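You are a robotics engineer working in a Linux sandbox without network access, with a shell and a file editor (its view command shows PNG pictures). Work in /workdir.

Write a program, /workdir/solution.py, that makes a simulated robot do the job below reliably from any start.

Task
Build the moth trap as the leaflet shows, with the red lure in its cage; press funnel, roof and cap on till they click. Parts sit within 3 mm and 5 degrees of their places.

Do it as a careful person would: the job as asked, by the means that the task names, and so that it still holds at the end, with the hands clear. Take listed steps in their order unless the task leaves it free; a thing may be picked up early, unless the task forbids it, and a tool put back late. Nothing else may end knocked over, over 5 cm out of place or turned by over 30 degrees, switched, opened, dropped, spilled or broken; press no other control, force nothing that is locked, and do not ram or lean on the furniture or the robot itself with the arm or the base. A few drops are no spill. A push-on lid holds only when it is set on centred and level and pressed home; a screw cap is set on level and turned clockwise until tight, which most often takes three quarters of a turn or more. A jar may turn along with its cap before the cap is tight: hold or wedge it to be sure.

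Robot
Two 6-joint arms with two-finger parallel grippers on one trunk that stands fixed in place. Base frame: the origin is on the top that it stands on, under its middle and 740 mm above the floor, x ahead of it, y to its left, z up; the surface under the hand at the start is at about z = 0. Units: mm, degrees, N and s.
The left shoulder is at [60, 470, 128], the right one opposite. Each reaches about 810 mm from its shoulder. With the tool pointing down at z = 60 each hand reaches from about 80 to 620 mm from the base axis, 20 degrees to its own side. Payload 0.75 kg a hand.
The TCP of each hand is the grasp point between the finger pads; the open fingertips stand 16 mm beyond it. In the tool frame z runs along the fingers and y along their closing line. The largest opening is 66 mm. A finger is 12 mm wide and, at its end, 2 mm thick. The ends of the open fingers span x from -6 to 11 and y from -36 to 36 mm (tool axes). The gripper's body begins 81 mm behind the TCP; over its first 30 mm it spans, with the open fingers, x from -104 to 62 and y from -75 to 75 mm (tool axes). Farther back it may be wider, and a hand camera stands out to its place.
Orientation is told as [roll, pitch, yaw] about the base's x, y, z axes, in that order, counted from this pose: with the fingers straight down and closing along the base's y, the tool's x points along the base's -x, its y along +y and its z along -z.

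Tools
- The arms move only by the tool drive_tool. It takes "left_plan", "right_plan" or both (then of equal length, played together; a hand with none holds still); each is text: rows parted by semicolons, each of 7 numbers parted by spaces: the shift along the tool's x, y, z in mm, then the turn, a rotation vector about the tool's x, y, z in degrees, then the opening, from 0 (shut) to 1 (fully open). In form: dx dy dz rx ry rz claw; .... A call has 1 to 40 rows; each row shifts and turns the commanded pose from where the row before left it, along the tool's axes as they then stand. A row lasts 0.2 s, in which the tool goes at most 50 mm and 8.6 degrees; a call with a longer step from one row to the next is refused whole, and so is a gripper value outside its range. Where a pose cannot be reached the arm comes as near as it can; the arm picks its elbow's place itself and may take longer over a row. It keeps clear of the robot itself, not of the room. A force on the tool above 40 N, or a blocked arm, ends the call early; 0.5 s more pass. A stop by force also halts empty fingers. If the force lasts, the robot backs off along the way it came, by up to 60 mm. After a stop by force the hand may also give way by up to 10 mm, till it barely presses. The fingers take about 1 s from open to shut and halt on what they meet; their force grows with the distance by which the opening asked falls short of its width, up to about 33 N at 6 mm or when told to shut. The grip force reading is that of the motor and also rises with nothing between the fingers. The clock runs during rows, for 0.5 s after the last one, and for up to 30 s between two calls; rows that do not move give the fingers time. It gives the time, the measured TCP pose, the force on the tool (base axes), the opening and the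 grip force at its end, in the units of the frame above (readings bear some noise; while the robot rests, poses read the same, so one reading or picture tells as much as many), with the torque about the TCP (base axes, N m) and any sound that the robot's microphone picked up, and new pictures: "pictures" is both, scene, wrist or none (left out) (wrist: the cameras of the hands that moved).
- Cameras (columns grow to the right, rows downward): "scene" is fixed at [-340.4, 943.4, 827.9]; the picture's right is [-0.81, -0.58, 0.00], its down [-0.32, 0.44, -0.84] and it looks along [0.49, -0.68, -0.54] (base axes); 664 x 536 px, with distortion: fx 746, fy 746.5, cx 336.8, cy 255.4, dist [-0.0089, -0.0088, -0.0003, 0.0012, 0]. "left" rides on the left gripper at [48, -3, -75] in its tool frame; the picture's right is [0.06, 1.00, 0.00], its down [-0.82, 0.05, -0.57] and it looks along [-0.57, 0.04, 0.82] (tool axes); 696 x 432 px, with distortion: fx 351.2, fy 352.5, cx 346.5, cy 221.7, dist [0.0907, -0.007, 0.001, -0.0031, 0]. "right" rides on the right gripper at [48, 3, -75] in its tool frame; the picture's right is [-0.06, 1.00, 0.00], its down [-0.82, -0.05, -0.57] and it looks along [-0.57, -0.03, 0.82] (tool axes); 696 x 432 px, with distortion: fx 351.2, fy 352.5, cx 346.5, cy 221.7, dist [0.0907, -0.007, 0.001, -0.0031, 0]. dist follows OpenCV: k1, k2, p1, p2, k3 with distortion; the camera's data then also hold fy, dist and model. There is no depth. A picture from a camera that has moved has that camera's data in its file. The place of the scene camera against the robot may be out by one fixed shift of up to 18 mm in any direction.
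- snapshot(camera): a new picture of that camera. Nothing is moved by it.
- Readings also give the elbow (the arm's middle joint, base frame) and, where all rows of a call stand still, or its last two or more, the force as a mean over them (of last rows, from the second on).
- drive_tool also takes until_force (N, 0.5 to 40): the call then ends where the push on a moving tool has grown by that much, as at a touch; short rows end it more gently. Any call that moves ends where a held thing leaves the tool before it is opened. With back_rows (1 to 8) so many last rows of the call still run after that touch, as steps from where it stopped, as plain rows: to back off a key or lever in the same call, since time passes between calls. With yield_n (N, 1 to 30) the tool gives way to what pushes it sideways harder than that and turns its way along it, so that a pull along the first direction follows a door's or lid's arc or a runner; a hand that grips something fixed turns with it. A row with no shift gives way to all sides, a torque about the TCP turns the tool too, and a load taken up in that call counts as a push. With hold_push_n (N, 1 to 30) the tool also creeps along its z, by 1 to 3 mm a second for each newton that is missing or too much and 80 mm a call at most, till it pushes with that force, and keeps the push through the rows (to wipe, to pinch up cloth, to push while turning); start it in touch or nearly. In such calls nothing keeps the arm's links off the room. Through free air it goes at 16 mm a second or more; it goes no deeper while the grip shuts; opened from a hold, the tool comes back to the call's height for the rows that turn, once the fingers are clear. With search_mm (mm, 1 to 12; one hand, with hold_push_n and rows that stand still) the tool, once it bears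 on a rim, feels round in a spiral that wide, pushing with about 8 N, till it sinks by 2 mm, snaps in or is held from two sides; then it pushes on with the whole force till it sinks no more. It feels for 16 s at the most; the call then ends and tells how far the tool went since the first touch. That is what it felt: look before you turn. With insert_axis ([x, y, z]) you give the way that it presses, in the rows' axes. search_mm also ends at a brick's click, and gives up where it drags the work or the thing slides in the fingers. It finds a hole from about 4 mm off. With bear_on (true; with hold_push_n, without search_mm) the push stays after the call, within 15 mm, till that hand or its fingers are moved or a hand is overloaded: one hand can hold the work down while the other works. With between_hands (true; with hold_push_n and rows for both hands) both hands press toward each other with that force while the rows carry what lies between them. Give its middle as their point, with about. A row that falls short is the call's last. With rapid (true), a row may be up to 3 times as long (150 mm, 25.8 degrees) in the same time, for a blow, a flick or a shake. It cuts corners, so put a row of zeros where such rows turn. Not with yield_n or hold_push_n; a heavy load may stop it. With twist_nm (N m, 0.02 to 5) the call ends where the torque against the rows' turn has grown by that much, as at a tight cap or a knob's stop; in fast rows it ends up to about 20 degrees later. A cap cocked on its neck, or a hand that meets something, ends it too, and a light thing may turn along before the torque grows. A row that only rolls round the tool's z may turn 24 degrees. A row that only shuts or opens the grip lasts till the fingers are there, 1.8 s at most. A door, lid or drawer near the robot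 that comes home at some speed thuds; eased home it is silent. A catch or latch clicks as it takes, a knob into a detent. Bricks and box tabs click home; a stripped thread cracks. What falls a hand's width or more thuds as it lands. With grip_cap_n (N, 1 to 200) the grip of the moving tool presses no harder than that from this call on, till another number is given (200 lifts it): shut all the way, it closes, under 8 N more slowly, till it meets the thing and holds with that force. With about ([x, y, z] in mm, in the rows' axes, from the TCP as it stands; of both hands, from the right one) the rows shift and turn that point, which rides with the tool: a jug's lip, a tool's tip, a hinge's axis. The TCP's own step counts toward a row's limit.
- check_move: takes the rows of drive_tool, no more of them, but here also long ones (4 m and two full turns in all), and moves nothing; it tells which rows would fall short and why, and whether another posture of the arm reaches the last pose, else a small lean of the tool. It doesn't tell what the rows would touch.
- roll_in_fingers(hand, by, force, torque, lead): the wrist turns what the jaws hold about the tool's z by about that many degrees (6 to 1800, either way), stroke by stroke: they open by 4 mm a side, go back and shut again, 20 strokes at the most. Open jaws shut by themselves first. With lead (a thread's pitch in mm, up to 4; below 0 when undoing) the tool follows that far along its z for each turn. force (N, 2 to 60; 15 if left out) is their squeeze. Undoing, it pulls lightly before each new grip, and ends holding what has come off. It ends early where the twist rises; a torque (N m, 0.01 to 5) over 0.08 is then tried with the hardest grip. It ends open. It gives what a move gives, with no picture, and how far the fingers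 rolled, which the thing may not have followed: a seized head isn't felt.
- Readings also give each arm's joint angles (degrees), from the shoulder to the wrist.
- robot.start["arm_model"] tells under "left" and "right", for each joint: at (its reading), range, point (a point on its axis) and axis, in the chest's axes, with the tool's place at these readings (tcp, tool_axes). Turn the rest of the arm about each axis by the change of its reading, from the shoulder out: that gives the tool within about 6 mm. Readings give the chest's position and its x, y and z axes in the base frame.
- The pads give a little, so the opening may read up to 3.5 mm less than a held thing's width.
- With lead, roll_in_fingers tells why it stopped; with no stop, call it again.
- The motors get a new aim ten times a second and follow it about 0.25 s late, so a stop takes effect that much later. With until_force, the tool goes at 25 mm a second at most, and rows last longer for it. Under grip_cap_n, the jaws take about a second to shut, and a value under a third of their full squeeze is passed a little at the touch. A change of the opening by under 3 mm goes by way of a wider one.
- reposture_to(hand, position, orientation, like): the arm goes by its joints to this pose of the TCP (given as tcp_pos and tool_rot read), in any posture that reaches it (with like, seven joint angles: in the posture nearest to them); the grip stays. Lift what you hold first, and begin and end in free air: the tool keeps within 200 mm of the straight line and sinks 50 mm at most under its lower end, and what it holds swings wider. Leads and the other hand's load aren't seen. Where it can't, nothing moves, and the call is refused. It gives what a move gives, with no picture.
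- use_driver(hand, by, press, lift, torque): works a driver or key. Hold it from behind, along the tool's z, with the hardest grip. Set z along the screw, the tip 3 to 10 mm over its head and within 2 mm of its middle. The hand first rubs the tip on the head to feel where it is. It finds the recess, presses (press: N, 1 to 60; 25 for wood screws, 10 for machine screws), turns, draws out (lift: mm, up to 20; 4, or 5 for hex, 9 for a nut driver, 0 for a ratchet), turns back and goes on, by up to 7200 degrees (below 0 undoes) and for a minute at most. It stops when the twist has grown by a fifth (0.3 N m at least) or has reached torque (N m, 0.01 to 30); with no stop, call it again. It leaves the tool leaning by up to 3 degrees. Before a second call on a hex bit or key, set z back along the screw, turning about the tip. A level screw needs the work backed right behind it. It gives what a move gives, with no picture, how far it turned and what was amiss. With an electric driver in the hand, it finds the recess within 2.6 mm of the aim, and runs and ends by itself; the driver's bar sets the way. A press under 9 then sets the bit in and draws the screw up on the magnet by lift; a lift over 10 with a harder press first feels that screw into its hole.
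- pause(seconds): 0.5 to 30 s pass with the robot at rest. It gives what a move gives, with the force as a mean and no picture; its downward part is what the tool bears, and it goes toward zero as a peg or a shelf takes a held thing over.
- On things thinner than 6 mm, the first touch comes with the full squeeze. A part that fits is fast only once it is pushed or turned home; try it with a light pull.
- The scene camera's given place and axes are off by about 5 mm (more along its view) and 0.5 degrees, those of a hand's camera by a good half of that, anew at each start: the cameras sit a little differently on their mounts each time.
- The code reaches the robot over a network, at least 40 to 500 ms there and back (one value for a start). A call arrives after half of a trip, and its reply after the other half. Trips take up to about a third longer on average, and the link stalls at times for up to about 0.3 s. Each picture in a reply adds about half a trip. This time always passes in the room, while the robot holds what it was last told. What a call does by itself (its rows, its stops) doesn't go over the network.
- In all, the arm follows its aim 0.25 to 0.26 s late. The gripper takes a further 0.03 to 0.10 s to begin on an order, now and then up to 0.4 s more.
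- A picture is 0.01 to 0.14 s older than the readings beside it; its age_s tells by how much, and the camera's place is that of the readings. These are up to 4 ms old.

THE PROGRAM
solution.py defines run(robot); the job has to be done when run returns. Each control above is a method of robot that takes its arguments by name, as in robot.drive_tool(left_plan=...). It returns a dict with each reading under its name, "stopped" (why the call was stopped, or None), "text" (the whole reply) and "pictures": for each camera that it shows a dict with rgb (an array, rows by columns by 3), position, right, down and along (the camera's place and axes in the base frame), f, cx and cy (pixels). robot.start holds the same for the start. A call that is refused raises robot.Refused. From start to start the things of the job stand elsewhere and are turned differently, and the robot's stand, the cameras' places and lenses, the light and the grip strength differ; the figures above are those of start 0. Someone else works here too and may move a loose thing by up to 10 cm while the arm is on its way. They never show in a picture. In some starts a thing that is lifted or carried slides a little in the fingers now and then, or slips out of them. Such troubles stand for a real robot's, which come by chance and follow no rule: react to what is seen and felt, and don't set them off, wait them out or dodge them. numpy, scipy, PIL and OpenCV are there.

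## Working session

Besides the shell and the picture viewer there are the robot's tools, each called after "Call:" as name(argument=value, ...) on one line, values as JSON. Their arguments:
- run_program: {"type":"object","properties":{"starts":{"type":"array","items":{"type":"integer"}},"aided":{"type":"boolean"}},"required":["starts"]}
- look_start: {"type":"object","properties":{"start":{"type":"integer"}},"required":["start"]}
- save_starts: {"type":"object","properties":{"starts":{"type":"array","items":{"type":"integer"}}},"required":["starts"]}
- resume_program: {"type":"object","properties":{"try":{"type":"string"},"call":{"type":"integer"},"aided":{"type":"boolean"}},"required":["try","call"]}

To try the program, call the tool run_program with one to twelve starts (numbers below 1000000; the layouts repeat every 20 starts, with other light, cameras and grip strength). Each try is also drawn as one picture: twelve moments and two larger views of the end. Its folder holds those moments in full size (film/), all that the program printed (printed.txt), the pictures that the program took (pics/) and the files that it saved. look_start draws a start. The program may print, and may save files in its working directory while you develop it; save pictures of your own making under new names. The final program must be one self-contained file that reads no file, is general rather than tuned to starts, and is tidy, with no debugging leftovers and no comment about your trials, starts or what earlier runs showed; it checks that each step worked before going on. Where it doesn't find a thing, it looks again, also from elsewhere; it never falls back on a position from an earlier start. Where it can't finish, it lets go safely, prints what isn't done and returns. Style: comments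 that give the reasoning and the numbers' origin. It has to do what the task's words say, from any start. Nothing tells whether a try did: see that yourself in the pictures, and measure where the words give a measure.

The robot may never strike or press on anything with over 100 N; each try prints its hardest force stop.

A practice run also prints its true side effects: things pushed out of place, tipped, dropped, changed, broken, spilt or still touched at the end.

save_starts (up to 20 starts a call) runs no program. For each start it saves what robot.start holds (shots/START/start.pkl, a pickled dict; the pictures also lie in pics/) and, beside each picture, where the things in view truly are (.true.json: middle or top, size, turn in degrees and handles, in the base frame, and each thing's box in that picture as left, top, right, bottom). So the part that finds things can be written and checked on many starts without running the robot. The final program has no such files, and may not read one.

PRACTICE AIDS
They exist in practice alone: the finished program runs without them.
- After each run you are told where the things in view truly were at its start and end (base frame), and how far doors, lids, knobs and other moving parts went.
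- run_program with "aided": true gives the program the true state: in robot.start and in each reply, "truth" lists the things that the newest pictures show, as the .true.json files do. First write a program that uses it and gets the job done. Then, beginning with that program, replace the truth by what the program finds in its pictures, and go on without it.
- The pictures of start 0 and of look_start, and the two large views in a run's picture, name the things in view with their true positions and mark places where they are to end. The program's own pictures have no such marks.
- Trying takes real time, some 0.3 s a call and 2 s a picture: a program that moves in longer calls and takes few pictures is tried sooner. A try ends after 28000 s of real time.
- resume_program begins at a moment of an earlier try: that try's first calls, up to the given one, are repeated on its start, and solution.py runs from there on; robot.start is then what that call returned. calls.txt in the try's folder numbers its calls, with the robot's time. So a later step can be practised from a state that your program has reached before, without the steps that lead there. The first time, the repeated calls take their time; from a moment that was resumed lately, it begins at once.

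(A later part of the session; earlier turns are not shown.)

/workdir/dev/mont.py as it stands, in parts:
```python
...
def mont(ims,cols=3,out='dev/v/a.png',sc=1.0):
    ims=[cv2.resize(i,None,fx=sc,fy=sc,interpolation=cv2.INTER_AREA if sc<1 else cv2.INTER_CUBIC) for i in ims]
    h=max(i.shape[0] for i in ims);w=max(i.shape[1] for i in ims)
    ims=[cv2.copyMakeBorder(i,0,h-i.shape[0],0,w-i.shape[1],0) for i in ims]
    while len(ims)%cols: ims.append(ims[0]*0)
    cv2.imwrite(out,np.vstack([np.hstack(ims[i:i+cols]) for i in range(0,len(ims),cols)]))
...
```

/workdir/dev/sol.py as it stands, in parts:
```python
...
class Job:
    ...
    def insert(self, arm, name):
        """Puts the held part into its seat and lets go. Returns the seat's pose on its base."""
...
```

```bash
cd /workdir; sed -n 345,860p solution.py
```

```text
# ----------------------------------------------------------------------------
# One picture
# ----------------------------------------------------------------------------

# Corners of one finger (tool frame; y counts outward from the half gap), for masking it.
FINGER_HULL = np.array([(-1.7, -0.2, 16), (6, -0.2, 16), (7.9, 2.6, 16), (13.8, 13.7, -12),
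                        (20, 25, -42), (31, 28, -58), (31, 3, -58), (-11.9, 2.6, -12),
                        (-29, 6, -60), (-29, 28, -60), (20, 28, -68), (20, 3, -68)])
# The three straight edges that outline a fingertip, each running with the finger on one side.
FINGER_LINES = np.array([[(-2.5, 0, 13.8), (-11.86, 2.61, -12)],
                         [(13.78, 13.71, -12), (8.35, 3.5, 13.8)],
                         [(4.5, -0.18, 16), (-0.2, -0.19, 16)]])


class View:
    """A picture with its lens, its pixels sorted by colour and what hides the parts in it."""

    def __init__(self, camera, picture):
        self.camera = camera
        self.given = pose(picture["position"], rot(rotvec(
            np.c_[picture["right"], picture["down"], picture["along"]])))
        self.focal = np.array([picture["f"], picture.get("fy", picture["f"])])
        self.centre = np.array([picture["cx"], picture["cy"]])
        self.dist = np.array(picture.get("dist", np.zeros(5)), float)
        self.image = cv2.GaussianBlur(picture["rgb"].astype(np.float32), (0, 0), 0.7)
        self.size = np.array(self.image.shape[1::-1])
        self.pose = self.given
        self.colours = None
        self.clutter = np.full(self.image.shape[:2], np.inf, np.float32)    # depth of robot and leaflet
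        self.robot = None                                                   # where the robot may show

    def lens(self, points):
        """Pixels of points in the camera's frame; those beside or behind it land far outside."""
        ahead = points[..., 2] > 0.6 * np.hypot(points[..., 0], points[..., 1])
        x, y = np.moveaxis(points[..., :2] / np.where(ahead, points[..., 2], 1e9)[..., None], -1, 0)
        k1, k2, p1, p2, k3 = self.dist
        r2 = x * x + y * y
        gain = 1 + r2 * (k1 + r2 * (k2 + r2 * k3))
        bent = np.stack([x * gain + 2 * p1 * x * y + p2 * (r2 + 2 * x * x),
                         y * gain + 2 * p2 * x * y + p1 * (r2 + 2 * y * y)], -1)
        return np.where(ahead[..., None], bent * self.focal + self.centre, -9999.0)

    def project(self, points):
        return self.lens(apply(inv(self.pose), points))

    def depth(self, points):
        return (points - self.pose[:3, 3]) @ self.pose[:3, 2]

    def rays(self, pixels):
        """Directions in the base frame, scaled to a depth of one."""
        flat = (np.reshape(pixels, (-1, 1, 2)) - self.centre) / self.focal
        flat = cv2.undistortPoints(flat, np.eye(3), self.dist)[:, 0]
        return np.c_[flat, np.ones(len(flat))] @ self.pose[:3, :3].T

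    def on_level(self, pixels, height):
        rays = self.rays(pixels)
        return self.pose[:3, 3] + rays * (height - self.pose[2, 3]) / np.minimum(rays[:, 2:], -1e-3)

    def lookup(self, image, pixels, outside):
        index = np.rint(pixels).astype(int)
        inside = ((index >= 1) & (index < self.size - 1)).all(-1)
        index = np.clip(index, 0, self.size - 1)
        return np.where(inside, image[index[..., 1], index[..., 0]], outside)

    def covered(self, pixels, colour, depth):
        """Where robot or leaflet stand in front of this depth. Black is also lost against the robot."""
        return (self.lookup(self.clutter, pixels, 0) < depth + 25) | (
            self.lookup(self.robot, pixels, True) & (colour == BLACK))

    def evidence(self, pixels, colour, depth):
        """The pixels' colours; -1 where robot or leaflet may hide or mimic a part of this colour."""
        hidden = self.covered(pixels, colour, np.inf if colour == WHITE else depth)
        return np.where(hidden, -1, self.colour_at(pixels, colour))

    def colour_at(self, pixels, sought):
        """Seen from above, the cage's top shines as grey as white in the shade: that tells nothing."""
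        seen = self.lookup(self.colours, pixels, OTHER).astype(int)
        return np.where((seen == WHITE) & (sought == BLACK), OTHER, seen)

    def sort_colours(self, tones):
        """Sorts the pixels by colour, with the table as a grey card. tones lists how this camera has
        shown the table so far; where little of it shows, the last tone stands in.

        The scales are logarithms of colour ratios, which shadows leave alone. On the first the
        table scatters by 0.1 and white lies 0.35 below it, but only 0.15 where the table's blue
        shines on it.
        """
        red, green, blue = np.moveaxis(np.log(self.image + 4), -1, 0)
        scales = np.stack([blue - red, green - (red + blue) / 2, np.log(self.image.mean(2) + 4)], -1)
        spots = grid(*[np.arange(2, size, 5) for size in self.size])
        over_table = (abs(self.on_level(spots, 0)[:, :2] - [300, 0]) < [340, 560]).all(1)
        spots = spots[over_table & (self.lookup(self.clutter, spots, 0) == np.inf)].astype(int)
        spots = scales[spots[:, 1], spots[:, 0]]
        if not tones:       # whatever the colour cast, the table is the bluest large thing
            tones.append(np.median(spots[spots[:, 0] > np.percentile(spots[:, 0], 92) - 0.15], 0))
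        spots = spots[(abs(spots - tones[0]) < [0.18, 0.12, 0.8]).all(1)]
        if len(spots) > 150:
            tones.append(np.median(spots, 0))
        tone = tones[-1]
        bluish, greenish, light = np.moveaxis(scales - tone, -1, 0)
        reddish = red - green + tone[0] / 2 + tone[1] - 0.2
        colours = np.full(bluish.shape, OTHER, np.uint8)
        colours[(bluish > -0.12) & (abs(greenish) < 0.12)] = TABLE
        colours[(bluish < -0.15) & (bluish > -0.7) & (abs(greenish) < 0.1) & (light > -0.5)] = WHITE
        colours[(bluish > -0.75) & (abs(greenish) < 0.2)
                & ((light < -1.05) | (light < -0.5) & (bluish < -0.1))] = BLACK
        colours[(greenish > np.where(light > -0.8, 0.13, 0.2)) & (bluish > -0.6)] = GREEN
        colours[(bluish < -0.9) & (reddish > -0.05)] = YELLOW
        colours[(bluish < -0.5) & (reddish > -0.2) & (greenish > 0.12) & (light > 0)] = YELLOW     # overexposed
        colours[(bluish < -0.75) & (reddish > 0.5)] = RED
        self.colours = colours

    def hide_balls(self, balls):
        depth, pixels = self.depth(balls[:, :3]), self.project(balls[:, :3])
        layer = np.full_like(self.clutter, np.inf)
        for i in np.argsort(-depth):
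            if pixels[i, 0] > -9000 and depth[i] > balls[i, 3] + 10:
                # Toward the picture's edge a ball is drawn out; the margin covers that.
                size = balls[i, 3] * norm(balls[i, :3] - self.pose[:3, 3]) / depth[i] ** 2
                cv2.circle(layer, tuple(int(v) for v in pixels[i]),
                           int(self.focal[0] * size) + 3, float(depth[i]), -1)
        self.clutter = np.minimum(self.clutter, layer)

    def hide_fingers(self, mount, gap):
        for sign in (-1, 1):
            corners = apply(inv(mount), (FINGER_HULL + gap / 2 * Y_AXIS) * [1, sign, 1])
            flat = corners[:, :2] / np.maximum(corners[:, 2:], 1)
            outline = cv2.convexHull((flat * self.focal + self.centre).astype(np.int32))
            cv2.fillConvexPoly(self.clutter, outline, 1.0)
            cv2.polylines(self.clutter, [outline], True, 1.0, 11)

    def across(self, pixels, normals, reach):
        """Offsets, in half pixels, along the normals; the pixels there; the colour's slope there."""
        offsets = np.arange(-reach - 1, reach + 1.01, 0.5)
        spots = (pixels[:, None] + offsets[:, None] * normals[:, None]).astype(np.float32)
        values = cv2.remap(self.image, spots[..., 0], spots[..., 1], cv2.INTER_CUBIC)
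        return offsets[1:-1], spots[:, 1:-1], values[:, 2:] - values[:, :-2]


def peaks(strength, offsets, allowed=True):
    """For each row the offset of its best peak, between the samples, and whether it has one."""
    left, mid, right = strength[:, :-2], strength[:, 1:-1], strength[:, 2:]
    fine = offsets[1:-1] + 0.25 * (left - right) / np.minimum(left - 2 * mid + right, -1e-6)
    # Grain makes slopes of 1 to 2 grey levels a pixel. Of two edges the nearer is preferred.
    score = (mid * ((mid >= left) & (mid >= right) & (mid > 3)
                    & np.broadcast_to(allowed, strength.shape)[:, 1:-1])
             * np.exp(-(offsets[1:-1] / offsets[-1]) ** 2))
    best = np.arange(len(score)), score.argmax(1)
    return fine[best], score[best] > 0


def normals_at(to_pixels, points, tangents):
    pixels = to_pixels(points)
    along = to_pixels(points + 0.05 * tangents) - pixels
    along /= np.linalg.norm(along, axis=1)[:, None] + 1e-12
    return pixels, along[:, ::-1] * [1, -1]


def slopes(function, count, step=0.02):
    """The Jacobian of function at zero."""
    base = function(np.zeros(count))
    return np.stack([(function(step * unit) - base) / step for unit in np.eye(count)], -1)


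def fit_mount(view, mount, gap, step):
    """The camera's step off its given mount, from a guess and the open fingers' outline; None if unclear."""
    points = np.vstack([np.linspace(*line, count) for line, count in zip(FINGER_LINES, (14, 14, 5))])
    tangents = np.repeat(FINGER_LINES[:, 1] - FINGER_LINES[:, 0], (14, 14, 5), 0) / 20
    points = np.vstack([(points + gap / 2 * Y_AXIS) * [1, sign, 1] for sign in (1, -1)])
    tangents = np.vstack([tangents * [sign, 1, sign] for sign in (1, -1)])
    stiffness = np.diag(1 / MOUNT_SPREAD ** 2)
    for reach in (26, 20, 14, 9, 5, 3, 2):
        def to_pixels(points, extra=np.zeros(6)):
            return view.lens(apply(inv(nudged(mount, step + extra)), points))
        pixels, normals = normals_at(to_pixels, points, tangents)
        offsets, _, slope = view.across(pixels, normals, reach)
        miss, found = peaks(-slope.mean(2), offsets)
        jacobian = slopes(lambda extra: (to_pixels(points, extra) * normals).sum(1), 6)
        weighted = jacobian.T * found / (1 + (4 * miss / reach) ** 2) / 0.5 ** 2
        step = step + np.linalg.solve(weighted @ jacobian + stiffness, weighted @ miss - stiffness @ step)
    return step if (found & (abs(miss) < 0.5)).mean() > 0.8 else None


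def trace(view, pixels, places):
    """What the parts, standing at these places, show at the pixels: depth, name, colour, shade."""
    rays = view.rays(pixels)
    depth, shade = np.full(len(rays), np.inf), np.zeros(len(rays))
    names, colours = np.full(len(rays), "", "U8"), np.full(len(rays), TABLE)
    for name, place in places.items():
        shape, eye = SHAPES[name], apply(inv(place), view.pose[:3, 3])
        local = rays @ place[:3, :3]
        miss = np.linalg.norm(np.cross(shape.middle - eye, local), axis=1) / np.linalg.norm(local, axis=1)
        near = np.flatnonzero(miss < np.hypot(shape.radius, shape.height / 2))
        for solid in shape.solids if len(near) else ():
            t, face = solid.hit(eye, local[near])
            first = t < depth[near]
            index = near[first]
            depth[index], shade[index] = t[first], face[first]
            names[index], colours[index] = name, solid.colour
    return depth, names, colours, shade


def in_view(view, points, places):
    """Which of the points the picture shows, near enough for the smallest part to span 9 pixels."""
    pixels, depth = view.project(points), view.depth(points)
    return ~view.covered(pixels, BLACK, depth) & (depth < np.minimum(trace(view, pixels, places)[0], 500))


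def votes(seen, colour):
    """For pixels: 1 with the colour, -1 with another, 0 where it is hidden or unclear."""
    return (seen == colour) - 1.0 * ((seen != colour) & (seen >= 0) & (seen != OTHER))


def likely_places(view, name, rests, count):
    """Of these poses, shifted over the table, the few that best cover the part's colour and no more."""
    shape, found = SHAPES[name], []
    spacing, around = max(shape.radius / 4, 2.5), ring(1, 0, 12)[:, :2]
    seeds = 2.0 * np.argwhere(view.colours[::2, ::2] == shape.colour)[:, ::-1]
    if not len(seeds):
        return []
    centre = apply(rests[0], shape.core).mean(0)
    spots = view.on_level(seeds, centre[2])
    shows = view.evidence(seeds, shape.colour, view.depth(spots)) >= 0
    spots = spots[shows & (spots[:, 0] > -200) & (spots[:, 0] < 750) & (abs(spots[:, 1]) < 620)]
    spots = spacing * np.unique(np.rint(spots * [1, 1, 0] / spacing), axis=0)
    depth = view.depth(spots + centre[2] * UP)[:, None]
    for rest in rests:
        core = apply(rest, shape.core)
        shifts = spots - core.mean(0) * [1, 1, 0]
        pixels = view.project(core + shifts[:, None])
        middle = pixels.mean(1, keepdims=True)
        band = np.take_along_axis(pixels, (pixels @ around.T).argmax(1)[..., None], 1)
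        band = middle + 1.55 * (band - middle) + around
        inner, outer = (votes(view.evidence(at, shape.colour, depth), shape.colour).mean(1)
                        for at in (pixels, band))
        found += [(inner[i] - outer[i], pose(shifts[i]) @ rest)
                  for i in np.flatnonzero((inner > 0.3) & (outer < -0.2))]
    best = []
    for _, place in sorted(found, key=lambda item: -item[0]):
        if all(norm(place[:3, 3] - other[:3, 3]) > shape.radius or place[:3, 2] @ other[:3, 2] < 0
               for other in best):
            best.append(place)
            if len(best) == count:
                break
    return best


class Match:
    """How well a part at a place agrees with the colours in a picture.

    Inside its outline the pixels should have its colour, and in a band around it they should not.
    """

    def __init__(self, view, name, place, others):
        self.view, self.colour = view, SHAPES[name].colour
        self.depth = view.depth(apply(place, SHAPES[name].middle))
        hull = view.project(apply(place, SHAPES[name].hull))
        hull = hull[hull[:, 0] > -9000]
        self.pixels, self.inside, self.behind, self.area = np.zeros((0, 2)), np.zeros(0, bool), np.zeros(0), 1
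        if len(hull) < 6:
            return
        band = 0.08 * np.ptp(hull, axis=0).min() + 3
        low = np.maximum(hull.min(0) - band, -0.1 * view.size)
        high = np.minimum(hull.max(0) + band, 1.1 * view.size)
        if (high - low).min() < 6:
            return
        pixels = grid(*np.linspace(low, high, 30).T)
        own = trace(view, pixels, {name: place})[0]
        depth, _, colours, _ = trace(view, pixels, others)
        self.area = max(np.isfinite(own).sum(), 1)
        useful = np.where(np.isfinite(own), own < depth, colours != self.colour)
        self.pixels, self.inside, self.behind = pixels[useful], np.isfinite(own)[useful], colours[useful]

    def best_shift(self, reach):
        shift = np.zeros(2)
        while True:
            shifts = shift + reach * grid(*[np.linspace(-1, 1, 9)] * 2)
            own = votes(self.view.evidence(self.pixels + shifts[:, None], self.colour, self.depth), self.colour)
            # Hidden pixels add nothing either way, so a shift is scored by the part's colour that
            # it covers less the other colours that it covers.
            score = own[:, self.inside].sum(1) - 1e-3 * np.linalg.norm(shifts, axis=1)
            shift, reach = shifts[score.argmax()], reach / 3
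            if reach < 1.5:
                return shift

    def judge(self):
        """Shares: of the part that shows; of that in its colour; of the band in it; of the band as expected."""
        seen = self.view.evidence(self.pixels, self.colour, self.depth)
        inner, band = seen[self.inside & (seen >= 0)], ~self.inside & (seen >= 0)
        if len(inner) < 12 or band.sum() < 8:
            return 0.0, 0.0, 1.0, 0.0
        return (len(inner) / self.area, (inner == self.colour).sum() / max((inner != OTHER).sum(), 12),
                (seen[band] == self.colour).mean(), (seen == self.behind)[band].mean())


def slide_to_match(view, name, place, others, spread, reach):
    """Moves the part, in the ways its covariance allows, till it covers its colour best."""
    for _ in range(4):
        match = Match(view, name, place, others)
        if not match.inside.any():
            break
        shift = match.best_shift(reach)
        if norm(shift) < 1.5:
            break
        focus = apply(inv(place), view.pose[:3, 3] + match.depth * view.rays(
            match.pixels[match.inside].mean(0))[0])
        jacobian = slopes(lambda step: view.project(apply(nudged(place, step), focus)), 6)
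        gain = spread @ jacobian.T @ np.linalg.inv(jacobian @ spread @ jacobian.T + np.eye(2))
        place, reach = nudged(place, gain @ shift), max(reach / 2, 4)
    return place


def grain_of(view, name, place):
    """The unit for measuring edges, in pixels: one, or 0.6 mm where the part is so near that the
    pixels are finer than its model."""
    return float(np.clip(0.6 * view.focal[0] / norm(apply(place, SHAPES[name].middle) - view.pose[:3, 3]), 1, 2.5))


def visible_edges(view, name, place, others):
    """The part's edges that should show: points, tangents, colours on either side, change of shade."""
    eye, grain = apply(inv(place), view.pose[:3, 3]), grain_of(view, name, place)
    spacing = 3.5 * grain * norm(eye - SHAPES[name].middle) / view.focal[0]
    sets = [solid.edges(eye, spacing) for solid in SHAPES[name].solids]
    points, tangents = (np.vstack(part) for part in zip(*sets))
    pixels, normals = normals_at(lambda p: view.project(apply(place, p)), points, tangents)
    depth = view.depth(apply(place, points))
    keep = ~np.any([view.covered(pixels + side * normals, SHAPES[name].colour, depth) for side in (-3, 3)], 0)
    if keep.sum() < 10:
        return None
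    points, tangents, pixels, normals, depth = (a[keep] for a in (points, tangents, pixels, normals, depth))
    offsets = grain * np.array([-2, -0.3, 0.3, 2])[:, None, None]
    met, names, colours, shade = (a.reshape(4, -1) for a in trace(
        view, pixels + offsets * normals, {**others, name: place}))
    outline = colours[1] != colours[2]
    if SHAPES[name].colour == WHITE:    # it doesn't stand out from the leaflet
        outline &= (view.lookup(view.clutter, pixels, 0) == np.inf) | (colours[1:3] != TABLE).all(0)
    contrast = np.where(colours[1] != colours[2], 0, shade[2] - shade[1])
    keep = ((met[1:3].max(0) > depth - 1.5) & (met[1:3].min(0) > depth - 12) & (names[1:3] == name).any(0)
            & (colours[0] == colours[1]) & (colours[2] == colours[3])
            & (outline | (abs(contrast) > 0.25) & (shade[0] == shade[1]) & (shade[2] == shade[3])))
    return points[keep], tangents[keep], colours[1:3, keep], contrast[keep]


# For a further step from the fitted pose, rows @ step = values + unit noise. Of the model's edge
# points a share was met; support is the number of those met less the number of those missed.
Fit = namedtuple("Fit", "pose rows values share support")


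def fit_edges(view, name, place, others, spread, coarseness=1):
    """Fits the part to the edges in the picture, held only loosely by the covariance spread.

    A coarser fit reaches farther for its edges. Returns a Fit, or None.
    """
    step = np.zeros(7)      # the pose, and how many pixels too fat the outline shows
    stiffness = np.zeros((7, 7))
    stiffness[:6, :6], stiffness[6, 6] = np.linalg.inv(spread), 1 / 0.15 ** 2
    own, grain = SHAPES[name].colour, coarseness * grain_of(view, name, place)
    for turn, reach in enumerate((9, 7, 5, 4, 3, 2.5, 2, 2)):
        fitted = nudged(place, step[:6])
        if turn in (0, 4):
            edges = visible_edges(view, name, fitted, others)
            if edges is None or len(edges[0]) < 10:
                return None
            points, tangents, sides, contrast = edges
        pixels, normals = normals_at(lambda p: view.project(apply(fitted, p)), points, tangents)
        offsets, spots, slope = view.across(pixels, grain * normals, reach)
        before, after = (view.colour_at(spots + side * grain * normals[:, None], own) for side in (-2, 2))
        # An outline must have the part's colour on its own side only; an edge within the part
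        # must, while that is upright, grow lighter toward the face that looks up more.
        inward = (sides[1] == own) * 1.0 - (sides[0] == own)
        inner, outer = np.where(inward[:, None] > 0, (after, before), (before, after))
        allowed = np.where(inward[:, None] != 0, ((inner == own) | (inner == OTHER)) & (outer != own),
                           (inner != TABLE) & (outer != TABLE))
        strength = np.where(inward[:, None] != 0, np.linalg.norm(slope, axis=2) / np.sqrt(3),
                            slope.mean(2) * np.sign(contrast)[:, None] if tilt(place) < 45
                            else abs(slope.mean(2)))
        miss, found = peaks(strength, offsets, allowed)
        miss = miss + inward * step[6]
        jacobian = np.c_[slopes(lambda extra: (view.project(apply(nudged(fitted, extra), points))
                                               * normals).sum(1) / grain, 6), -inward]
        noise = np.where(inward != 0, 0.45, 0.8)
        weighted = jacobian.T * found / (1 + (4 * miss / reach) ** 2) / noise ** 2
        information, pull = weighted @ jacobian, weighted @ miss
        step += np.linalg.solve(information + stiffness, pull - stiffness @ step)
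    fat = information[:6, 6] / (information[6, 6] + stiffness[6, 6])
    pull = pull[:6] - fat * (pull[6] - stiffness[6, 6] * step[6])
    weights, axes = np.linalg.eigh(information[:6, :6] - np.outer(fat, information[6, :6]))
    root, axes = np.sqrt(weights[weights > 1e-3]), axes.T[weights > 1e-3]
    met = found & (abs(miss) < 1)
    if met.sum() < 10:
        return None
    return Fit(fitted, root[:, None] * axes, axes @ pull / root, np.average(met, weights=noise ** -2),
               met.sum() - (~met).sum())


def share_of(fit):
    return fit.share if fit else 0


def fit_from_afar(view, name, place, others, spread):
    """Fits coarsely first, then finely."""
    for coarseness in (3, 2, 1):
        fit = fit_edges(view, name, place, others, spread, coarseness)
        if fit is None:
            break
        place = fit.pose
    return fit


def best_turn(view, name, place):
    """The place with the turn at which the funnel's posts or the roof's dots lie on yellow."""
    if name not in MARKED:
        return place, np.inf
    marks = np.vstack([POSTS + z * UP for z in (range(45, 86, 4) if name == "funnel" else [15])])
    body, scores = SHAPES[name].solids[0], []
    eye = apply(inv(place), view.pose[:3, 3])
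    for turn in range(90):
        points = marks @ rot(turn * UP).T
        pixels = view.project(apply(place, points))
        telling = view.lookup(view.clutter, pixels, 0) > view.depth(apply(place, points))
        if name == "funnel":    # posts tell only where they stand out from the body
            telling &= np.isinf(body.hit(eye, points - eye)[0])
        yellow = view.lookup(view.colours, pixels[telling], OTHER) == YELLOW
        scores.append(yellow.sum() - 0.5 * (~yellow).sum() * (name == "funnel"))
    smooth = sum(np.roll(scores, shift) * (4 - abs(shift)) for shift in range(-3, 4)) / 16
    return place @ pose(turn=rot(float(smooth.argmax()) * UP)), smooth.max() / (4 if name == "funnel" else 1)


def wrong_way_up(view, name, place, others):
    """Whether the picture clearly shows a cap or a cage the other way round."""
    shape = SHAPES[name]
    if name == "cage":      # its collar is near one end
        spread = pivoted(spread_of(3, 10, 10), -place[:3, :3] @ shape.middle)
        this, that = (fit_edges(view, name, at, others, spread) for at in (place, shape.reversed(place)))
        return bool(this and that) and that.share > max(this.share + 0.1, 0.7)
    # The cap's outline is the same either way. Its mouth is half as bright as its rim; its top as bright.
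    eye = apply(inv(place), view.pose[:3, 3])
    height = shape.height * (eye[2] > shape.height / 2)
    if abs(eye[2] - height) < 0.35 * norm(eye) or norm(eye) > 0.9 * view.focal[0]:
        return False
    greys = []
    for points in (np.vstack([ring(radius, height, 8) for radius in (4, 8, 12)]), ring(19.1, height, 24)):
        points = apply(place, points)
        pixels, depth = view.project(points), view.depth(points)
        shows = ~view.covered(pixels, WHITE, depth) & (depth < trace(view, pixels, others)[0])
        greys.append(view.lookup(view.image.mean(2), pixels[shows], 0))
    if min(map(len, greys)) < 8:
        return False
    ratio = np.median(greys[0]) / np.median(greys[1])
    return ratio < 0.7 if height else ratio > 0.92


def try_place(view, name, place, others, askew):
    """The fit from a place where a part might be, or None if the picture speaks against it.

    Unless it lies askew, it only slides and turns. Free in all ways, an outline also fits what it
    shouldn't, so more is asked of it then.
    """
    shape = SHAPES[name]
    spread = (pivoted(spread_of(20, 15, 15), -place[:3, :3] @ shape.middle) if askew
              else np.diag((spread_of(30, 1, 8) * ON_TABLE) ** 2))
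    if not askew:
        reach = 0.4 * shape.radius * view.focal[0] / view.depth(place[:3, 3])
        place = slide_to_match(view, name, place, others, spread, reach)
    for coarseness in (3, 2, 1) if askew else (1,):
        place, marks = best_turn(view, name, place)
        fit = fit_edges(view, name, place, others, spread + np.eye(6), coarseness)
        if fit is None:
            return None
        place = fit.pose
    shown, agrees, spills, backdrop = Match(view, name, place, others).judge()
    plausible = fit.share > 0.6 and marks > 1.2 and shown > 0.4 and agrees > 0.8 and spills < 0.25 and backdrop > 0.55
    certain = fit.share > 0.8 and agrees > 0.93 and fit.support > shape.radius
    return fit if plausible and (certain or not askew) else None


def find_leaflet(views, places):
    """The leaflet's frame: where its face covers the most paper and the least else."""
    worths = []
    for view in views:
        worth = np.where(view.colours == TABLE, -1.0, np.where(view.colours == OTHER, -0.7, 1))
        explained = np.isfinite(view.clutter).astype(np.uint8)
        for name, place in places.items():
            outline = view.project(apply(place, SHAPES[name].hull))
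            if (outline > -9000).all():
                cv2.fillConvexPoly(explained, cv2.convexHull(outline.astype(np.int32)), 1)
        worths.append(cv2.GaussianBlur(worth * (1 - explained), (0, 0), 4))
    best, score = np.array([425.0, 0, 0]), None     # it stands ahead and faces the robot
    for reach, counts, cells in (([275, 600, 24], (19, 31, 7), 6), ([40, 50, 8], (7, 7, 7), 16),
                                 ([10, 12, 2], (5, 5, 5), 20)):
        across, rise = (grid(range(cells), range(cells)).T + 0.5) / cells
        face = np.outer(2 * across - 1, Y_AXIS) * LEAFLET_HALF_WIDTH + np.outer(rise, LEAFLET_TOP)
        frames = [pose([x, y, 0], rot(turn * UP)) for x, y, turn in
                  best + grid(*[np.linspace(-r, r, count) for r, count in zip(reach, counts)])]
        spots = np.array([apply(frame, face) for frame in frames])
        normals = np.array(frames)[:, :3, :3] @ np.cross(LEAFLET_TOP, Y_AXIS) * 2 * LEAFLET_HALF_WIDTH
        score = np.zeros(len(frames))
        for view, worth in zip(views, worths):
            facing = np.maximum(((view.pose[:3, 3] - spots) * normals[:, None]).sum(2), 0)
            area = facing / np.maximum(view.depth(spots), 250) ** 3     # of the face, as an angle
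            score += (view.lookup(worth, view.project(spots), 0) * area).mean(1)
        frame = frames[score.argmax()]
        best = np.r_[frame[:2, 3], bearing(frame[:3, 0])]
    return frame


# ----------------------------------------------------------------------------
# What is where. One Kalman filter holds the errors of both arms, those of the
# cameras and the parts' poses, so that every picture also calibrates the arm.
# ----------------------------------------------------------------------------

MOUNT_SPREAD = np.array([2.8, 1.5, 2.8, 0.3, 0.3, 0.3])     # as told of the hand cameras
DRIFT_SPREAD = np.array([0.6, 0.6, 0.6, 0.08, 0.08, 0.08])  # what the arm's model leaves over
ARM_SPREAD = np.r_[0.8, 0.8, 1.2, 2, 2, 3,      # zero errors of the joints; 2 to 6 degrees in all
```

Call:
run_program(starts=[1014,1015,1016,1017,1018,1019,1020,1021,1022,1023,1024,1025])

```text
start 1014: the program ran to its end; ended at 413 s after 204 calls; force stops 0; side effects: none; picture: runs/067_start1014/film.png
truly, at the start (base frame, mm): trap pot middle [213.0, -8.0, 53.0], turned -167.0 degrees; lure cage middle [207.0, 105.0, 27.0], turned -20.0 degrees; moth lure middle [430.0, 189.0, 11.0], turned -90.0 degrees; trap funnel middle [254.0, 293.0, 44.0], turned -69.0 degrees; trap roof middle [412.0, -234.0, 20.0], turned 135.0 degrees; trap cap middle [392.0, -77.0, 13.0], turned 143.0 degrees; trap leaflet middle [559.0, 378.0, 133.0], turned -87.0 degrees
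truly, at the end (base frame, mm): trap pot middle [211.0, -9.0, 53.0], turned -165.0 degrees; trap funnel middle [211.0, -9.0, 141.0], turned -85.0 degrees; trap roof middle [211.0, -9.0, 195.0], turned -175.0 degrees; trap cap middle [211.0, -9.0, 220.0], turned 160.0 degrees; trap leaflet middle [559.0, 378.0, 133.0], turned -87.0 degrees
The trap is built.

start 1015: the program ran to its end; ended at 396 s after 208 calls; force stops 0; side effects: none; picture: runs/067_start1015/film.png
truly, at the start (base frame, mm): trap pot middle [190.0, 51.0, 53.0], turned 102.0 degrees; lure cage middle [376.0, 24.0, 27.0], turned 104.0 degrees; trap funnel middle [334.0, 350.0, 44.0], turned 50.0 degrees; trap roof middle [239.0, -159.0, 20.0], turned -127.0 degrees; trap cap middle [412.0, 92.0, 13.0], turned 134.0 degrees; trap leaflet middle [561.0, 327.0, 133.0], turned -89.0 degrees
truly, at the end (base frame, mm): trap pot middle [190.0, 51.0, 53.0], turned 100.0 degrees; trap funnel middle [190.0, 51.0, 141.0], turned 3.0 degrees; trap roof middle [190.0, 51.0, 195.0], turned -87.0 degrees; trap cap middle [190.0, 51.0, 220.0], turned 102.0 degrees; trap leaflet middle [561.0, 327.0, 133.0], turned -89.0 degrees
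The trap is built.

start 1016: the program ran to its end; ended at 426 s after 227 calls; force stops 0; side effects: none; picture: runs/067_start1016/film.png
truly, at the start (base frame, mm): trap pot middle [408.0, 75.0, 53.0], turned -97.0 degrees; lure cage middle [225.0, 118.0, 27.0], turned -87.0 degrees; moth lure middle [263.0, 52.0, 11.0], turned 91.0 degrees; trap funnel middle [300.0, 386.0, 44.0], turned 143.0 degrees; trap roof middle [302.0, -245.0, 20.0], turned -55.0 degrees; trap cap middle [472.0, -143.0, 13.0], turned -73.0 degrees; trap leaflet middle [650.0, 323.0, 133.0], turned -87.0 degrees
truly, at the end (base frame, mm): trap pot middle [182.0, -65.0, 53.0], turned -113.0 degrees; trap funnel middle [182.0, -65.0, 141.0], turned 82.0 degrees; trap roof middle [182.0, -65.0, 195.0], turned -8.0 degrees; trap cap middle [182.0, -65.0, 220.0], turned -48.0 degrees
The trap is built.

start 1017: the program ran to its end; ended at 366 s after 196 calls; force stops 0; side effects: none; picture: runs/067_start1017/film.png
truly, at the start (base frame, mm): trap pot middle [150.0, 60.0, 53.0], turned -176.0 degrees; lure cage middle [271.0, -23.0, 27.0], turned 166.0 degrees; moth lure middle [255.0, 254.0, 11.0], turned 102.0 degrees; trap funnel middle [139.0, 253.0, 44.0], turned 116.0 degrees; trap roof middle [41.0, -272.0, 20.0], turned -138.0 degrees; trap cap middle [241.0, -94.0, 13.0], turned 70.0 degrees; trap leaflet middle [395.0, 307.0, 133.0], turned -94.0 degrees
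truly, at the end (base frame, mm): trap pot middle [151.0, 63.0, 53.0], turned -177.0 degrees; trap funnel middle [151.0, 63.0, 141.0], turned 131.0 degrees; trap roof middle [151.0, 63.0, 195.0], turned 131.0 degrees; trap cap middle [151.0, 63.0, 220.0], turned 108.0 degrees; trap leaflet middle [395.0, 307.0, 133.0], turned -94.0 degrees
The trap is built.

start 1018: the program ran to its end; ended at 350 s after 200 calls; force stops 0; side effects: none; picture: runs/067_start1018/film.png
truly, at the start (base frame, mm): trap pot middle [286.0, 30.0, 53.0], turned 7.0 degrees; lure cage middle [96.0, 273.0, 27.0], turned -82.0 degrees; trap funnel middle [308.0, 298.0, 44.0], turned -150.0 degrees; trap roof middle [260.0, -232.0, 20.0], turned -40.0 degrees; trap cap middle [227.0, 158.0, 13.0], turned 31.0 degrees; trap leaflet middle [553.0, 322.0, 133.0], turned -91.0 degrees
truly, at the end (base frame, mm): trap pot middle [286.0, 28.0, 53.0], turned 7.0 degrees; trap funnel middle [286.0, 28.0, 141.0], turned -171.0 degrees; trap roof middle [286.0, 28.0, 195.0], turned 9.0 degrees; trap cap middle [286.0, 28.0, 220.0], turned 48.0 degrees; trap leaflet middle [553.0, 322.0, 133.0], turned -91.0 degrees
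The trap is built.

start 1019: the program ran to its end; ended at 418 s after 230 calls; force stops 0; side effects: none; picture: runs/067_start1019/film.png
truly, at the start (base frame, mm): trap pot middle [327.0, 105.0, 53.0], turned -1.0 degrees; lure cage middle [267.0, -13.0, 27.0], turned -159.0 degrees; moth lure middle [283.0, -60.0, 11.0], turned 58.0 degrees; trap funnel middle [342.0, 358.0, 44.0], turned 48.0 degrees; trap roof middle [500.0, -310.0, 20.0], turned -85.0 degrees; trap cap middle [183.0, -119.0, 13.0], turned -76.0 degrees; trap leaflet middle [600.0, 301.0, 133.0], turned -94.0 degrees
truly, at the end (base frame, mm): trap pot middle [326.0, 103.0, 53.0], turned -2.0 degrees; trap funnel middle [326.0, 103.0, 141.0], turned 14.0 degrees; trap roof middle [326.0, 103.0, 195.0], turned -76.0 degrees; trap cap middle [326.0, 103.0, 220.0], turned -67.0 degrees
The trap is built.

start 1020: the program ran to its end; ended at 378 s after 231 calls; force stops 0; side effects: none; picture: runs/067_start1020/film.png
truly, at the start (base frame, mm): trap pot middle [210.0, 71.0, 53.0], turned -122.0 degrees; lure cage middle [157.0, 288.0, 27.0], turned 98.0 degrees; moth lure middle [345.0, 164.0, 11.0], turned 8.0 degrees; trap funnel middle [290.0, 325.0, 44.0], turned 136.0 degrees; trap roof middle [273.0, -186.0, 20.0], turned 178.0 degrees; trap cap middle [348.0, 66.0, 13.0], turned -53.0 degrees; trap leaflet middle [559.0, 236.0, 133.0], turned -89.0 degrees
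truly, at the end (base frame, mm): trap pot middle [152.0, -22.0, 53.0], turned -121.0 degrees; trap funnel middle [152.0, -22.0, 141.0], turned 81.0 degrees; trap roof middle [152.0, -22.0, 195.0], turned 171.0 degrees; trap cap middle [152.0, -22.0, 220.0], turned -88.0 degrees
The trap is built.

start 1021: the program ran to its end; ended at 414 s after 224 calls; force stops 0; side effects: none; picture: runs/067_start1021/film.png
truly, at the start (base frame, mm): trap pot middle [518.0, -6.0, 53.0], turned -81.0 degrees; lure cage middle [225.0, 157.0, 27.0], turned -89.0 degrees; moth lure middle [323.0, 185.0, 11.0], turned -119.0 degrees; trap funnel middle [272.0, 343.0, 44.0], turned -162.0 degrees; trap roof middle [306.0, -197.0, 20.0], turned 4.0 degrees; trap cap middle [389.0, 133.0, 13.0], turned -95.0 degrees; trap leaflet middle [617.0, 421.0, 133.0], turned -90.0 degrees
truly, at the end (base frame, mm): trap pot middle [204.0, -1.0, 53.0], turned -48.0 degrees; trap funnel middle [204.0, -1.0, 141.0], turned 159.0 degrees; trap roof middle [204.0, -1.0, 195.0], turned 69.0 degrees; trap cap middle [204.0, -1.0, 220.0], turned -113.0 degrees
The trap is built.

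start 1022: the program ran to its end; ended at 445 s after 216 calls; force stops 0; side effects: none; picture: runs/067_start1022/film.png
truly, at the start (base frame, mm): trap pot middle [421.0, 93.0, 53.0], turned 33.0 degrees; lure cage middle [413.0, -72.0, 27.0], turned -41.0 degrees; moth lure middle [296.0, 67.0, 11.0], turned 29.0 degrees; trap funnel middle [327.0, 374.0, 44.0], turned 115.0 degrees; trap roof middle [199.0, -170.0, 20.0], turned -24.0 degrees; trap cap middle [232.0, 114.0, 13.0], turned 112.0 degrees; trap leaflet middle [633.0, 366.0, 133.0], turned -92.0 degrees
truly, at the end (base frame, mm): trap pot middle [165.0, -1.0, 53.0], turned 21.0 degrees; trap funnel middle [165.0, -1.0, 141.0], turned 66.0 degrees; trap roof middle [165.0, -1.0, 195.0], turned -24.0 degrees; trap cap middle [165.0, -1.0, 220.0], turned 131.0 degrees
The trap is built.

start 1023: the program ran to its end; ended at 410 s after 216 calls; force stops 0; side effects: none; picture: runs/067_start1023/film.png
truly, at the start (base frame, mm): trap pot middle [103.0, 143.0, 53.0], turned -11.0 degrees; lure cage middle [377.0, 104.0, 27.0], turned 26.0 degrees; moth lure middle [351.0, -56.0, 11.0], turned -100.0 degrees; trap funnel middle [323.0, 359.0, 44.0], turned -77.0 degrees; trap roof middle [393.0, -280.0, 20.0], turned 132.0 degrees; trap cap middle [278.0, 2.0, 13.0], turned -3.0 degrees; trap leaflet middle [598.0, 362.0, 133.0], turned -92.0 degrees
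truly, at the end (base frame, mm): trap pot middle [102.0, 145.0, 53.0], turned -12.0 degrees; trap funnel middle [102.0, 145.0, 141.0], turned -139.0 degrees; trap roof middle [102.0, 145.0, 195.0], turned -139.0 degrees; trap cap middle [102.0, 145.0, 220.0], turned -14.0 degrees
The trap is built.

start 1024: the program ran to its end; ended at 458 s after 220 calls; force stops 0; side effects: none; picture: runs/067_start1024/film.png
truly, at the start (base frame, mm): trap pot middle [159.0, 134.0, 53.0], turned 8.0 degrees; lure cage middle [221.0, -49.0, 27.0], turned -54.0 degrees; moth lure middle [376.0, 37.0, 11.0], turned -32.0 degrees; trap funnel middle [237.0, 340.0, 44.0], turned 120.0 degrees; trap roof middle [309.0, -203.0, 20.0], turned 144.0 degrees; trap cap middle [309.0, 171.0, 13.0], turned -166.0 degrees; trap leaflet middle [551.0, 349.0, 133.0], turned -88.0 degrees
truly, at the end (base frame, mm): trap pot middle [158.0, 135.0, 53.0], turned 7.0 degrees; trap funnel middle [158.0, 135.0, 141.0], turned 86.0 degrees; trap roof middle [158.0, 135.0, 195.0], turned 176.0 degrees; trap cap middle [158.0, 135.0, 220.0], turned -105.0 degrees; trap leaflet middle [551.0, 349.0, 133.0], turned -88.0 degrees
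The trap is built.

start 1025: the program ran to its end; ended at 921 s after 419 calls; force stops 0; side effects: none; picture: runs/067_start1025/film.png
truly, at the start (base frame, mm): trap pot middle [194.0, 127.0, 53.0], turned 70.0 degrees; lure cage middle [432.0, -29.0, 27.0], turned -79.0 degrees; moth lure middle [314.0, 143.0, 11.0], turned 113.0 degrees; trap funnel middle [259.0, 355.0, 44.0], turned 166.0 degrees; trap roof middle [321.0, -245.0, 20.0], turned 94.0 degrees; trap cap middle [73.0, -84.0, 13.0], turned 130.0 degrees; trap leaflet middle [513.0, 324.0, 133.0], turned -96.0 degrees
truly, at the end (base frame, mm): trap pot middle [262.0, 2.0, 53.0], turned 68.0 degrees; trap funnel middle [262.0, 2.0, 141.0], turned 128.0 degrees; trap roof middle [262.0, 2.0, 195.0], turned 128.0 degrees; trap cap middle [262.0, 2.0, 220.0], turned 80.0 degrees; trap leaflet middle [513.0, 324.0, 133.0], turned -96.0 degrees
Trouble: the lure slipped out of the fingers.
Trouble: the lure could not be gripped.
Trouble: the lure could not be gripped.
Trouble: the lure could not be gripped.
Trouble: the lure could not be gripped.
Trouble: the lure could not be gripped.
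Trouble: the lure could not be gripped.
Trouble: the lure could not be gripped.
The fingers missed the lure.
The trap is built.
```

View /workdir/runs/067_start1025/film.png

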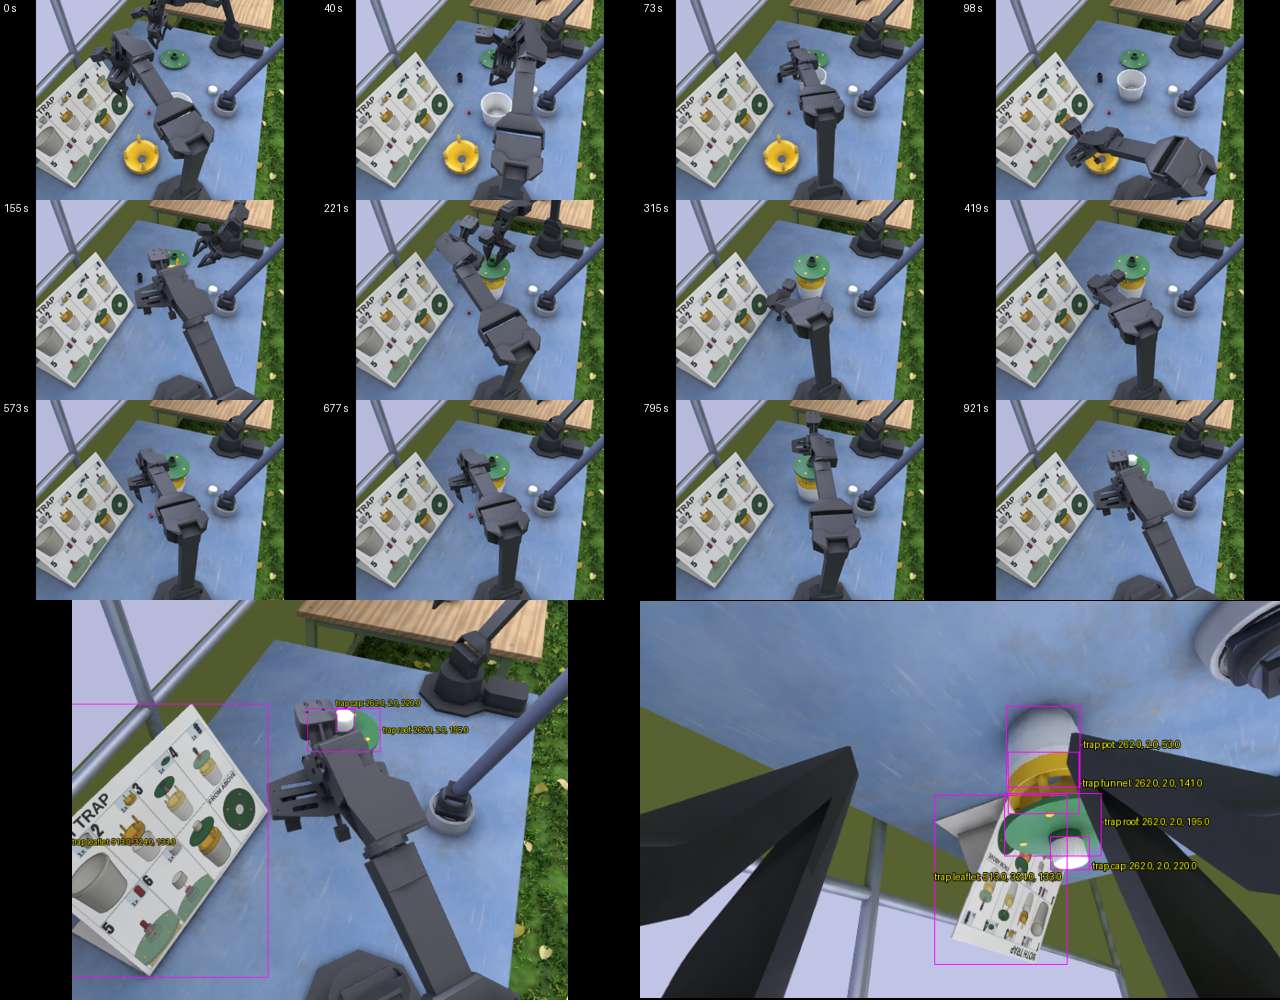

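```bash
cd /workdir; ls runs/067_start1025; ls runs/067_start1025/pics | grep png | tr '\n' ' '; echo; sed -n 150,215p runs/067_start1025/calls.txt | cut -c1-150; cat dev/mont.py | head -30
```

```text
calls.txt
film
film.png
pics
printed.txt
solution.py
000_left.png 000_right.png 000_scene.png 005_right.png 008_right.png 011_right.png 014_right.png 016_left.png 019_left.png 022_left.png 025_left.png 026_scene.png 029_left.png 031_left.png 034_left.png 041_left.png 042_left.png 045_left.png 056_left.png 059_left.png 061_left.png 064_left.png 070_left.png 073_left.png 075_right.png 079_right.png 081_left.png 082_right.png 093_right.png 097_right.png 099_right.png 102_right.png 109_right.png 112_right.png 114_left.png 118_left.png 120_right.png 121_left.png 141_left.png 145_right.png 147_right.png 150_right.png 156_right.png 158_right.png 161_left.png 163_right.png 164_left.png 178_left.png 182_left.png 185_left.png 187_left.png 193_left.png 197_left.png 200_scene.png 202_left.png 204_left.png 207_left.png 210_left.png 213_left.png 215_left.png 218_left.png 221_left.png 223_left.png 227_left.png 230_left.png 233_left.png 235_left.png 238_left.png 241_left.png 244_left.png 246_left.png 248_left.png 253_left.png 256_scene.png 258_left.png 260_left.png 262_left.png 265_left.png 267_left.png 271_left.png 273_left.png 277_left.png 280_left.png 283_left.png 286_left.png 289_left.png 291_left.png 295_left.png 297_left.png 299_left.png 303_left.png 307_left.png 309_left.png 311_left.png 314_left.png 316_left.png 319_left.png 322_left.png 326_left.png 329_left.png 331_left.png 333_left.png 337_left.png 339_left.png 342_left.png 344_left.png 348_left.png 352_left.png 354_left.png 357_left.png 359_left.png 362_left.png 364_left.png 369_left.png 372_left.png 374_left.png 382_left.png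 384_left.png 386_scene.png 388_left.png 390_left.png 392_left.png 394_left.png 396_left.png 401_left.png 405_left.png 407_right.png 410_left.png 411_right.png 421_left.png 425_right.png 428_right.png 430_right.png 435_right.png 437_right.png 439_left.png 442_right.png 443_left.png 467_left.png 
150 305.9 s snapshot
151 308.3 s drive_tool
152 309.7 s drive_tool
153 310.1 s snapshot
154 312.5 s drive_tool
155 312.9 s snapshot
156 315.0 s drive_tool
157 316.3 s drive_tool
158 318.9 s drive_tool
159 320.6 s drive_tool
160 321.1 s snapshot
161 324.7 s drive_tool
162 327.1 s drive_tool
163 328.8 s drive_tool
164 329.2 s snapshot
165 334.2 s drive_tool
166 334.6 s snapshot
167 339.7 s drive_tool
168 340.1 s snapshot
169 344.4 s drive_tool
170 344.8 s snapshot
171 346.6 s drive_tool
172 350.0 s drive_tool
173 350.4 s snapshot
174 355.4 s drive_tool
175 355.9 s snapshot
176 357.8 s drive_tool
177 362.1 s drive_tool
178 362.6 s snapshot
179 366.1 s drive_tool
180 366.5 s snapshot
181 368.3 s drive_tool
182 371.4 s drive_tool
183 371.8 s snapshot
184 376.6 s drive_tool
185 377.0 s snapshot
186 379.5 s drive_tool
187 379.9 s snapshot
188 382.1 s drive_tool
189 386.2 s drive_tool
190 391.4 s drive_tool
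191 391.9 s snapshot
192 393.6 s drive_tool
193 396.3 s drive_tool
194 396.8 s snapshot
195 402.4 s drive_tool
196 402.9 s snapshot
197 405.3 s drive_tool
198 405.7 s snapshot
199 408.2 s drive_tool
200 413.6 s drive_tool
201 414.0 s snapshot
202 418.6 s drive_tool
203 419.0 s snapshot
204 420.8 s drive_tool
205 424.8 s drive_tool
206 425.2 s snapshot
207 430.9 s drive_tool
208 431.4 s snapshot
209 433.7 s drive_tool
210 434.1 s snapshot
211 436.4 s drive_tool
212 441.4 s drive_tool
213 447.6 s drive_tool
214 448.1 s snapshot
215 450.1 s drive_tool
import sys,pickle,cv2,numpy as np
def mont(ims,cols=3,out='dev/v/a.png',sc=1.0):
    ims=[cv2.resize(i,None,fx=sc,fy=sc,interpolation=cv2.INTER_AREA if sc<1 else cv2.INTER_CUBIC) for i in ims]
    h=max(i.shape[0] for i in ims);w=max(i.shape[1] for i in ims)
    ims=[cv2.copyMakeBorder(i,0,h-i.shape[0],0,w-i.shape[1],0) for i in ims]
    while len(ims)%cols: ims.append(ims[0]*0)
    cv2.imwrite(out,np.vstack([np.hstack(ims[i:i+cols]) for i in range(0,len(ims),cols)]))
if __name__=='__main__':
    L=pickle.load(open(sys.argv[1]+'/log.pkl','rb'))['log']
    idx=eval(sys.argv[2]) if len(sys.argv)>2 else range(len(L))
    ims=[]
    for i in idx:
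        im=L[i]['pic']['rgb'][:,:,::-1].copy()
        if L[i]['cam']!='scene': im=im[::-1,::-1].copy()
        cv2.putText(im,f"{i} {L[i]['tag']}",(5,25),0,0.8,(0,0,255),2);ims.append(im)
    mont(ims,int(sys.argv[3]) if len(sys.argv)>3 else 3,sc=float(sys.argv[4]) if len(sys.argv)>4 else 1)
```

```bash
cd /workdir; cat > dev/pm.py <<'EOF'
import sys,cv2,glob
sys.path.insert(0,'dev')
from mont import mont
run=sys.argv[1];ims=[]
for n in sys.argv[4:]:
    f=glob.glob(f'runs/{run}/pics/{int(n):03d}_*.png')[0];im=cv2.imread(f)
    if 'scene' not in f: im=im[::-1,::-1].copy()
    cv2.putText(im,n,(5,25),0,.8,(0,0,255),2);ims.append(im)
mont(ims,int(sys.argv[2]),sc=float(sys.argv[3]))
EOF
python dev/pm.py 067_start1025 4 0.55 193 197 202 204 207 210 213 215 218 221 223 227 382 384 394 421
```

```text
(no output)
```

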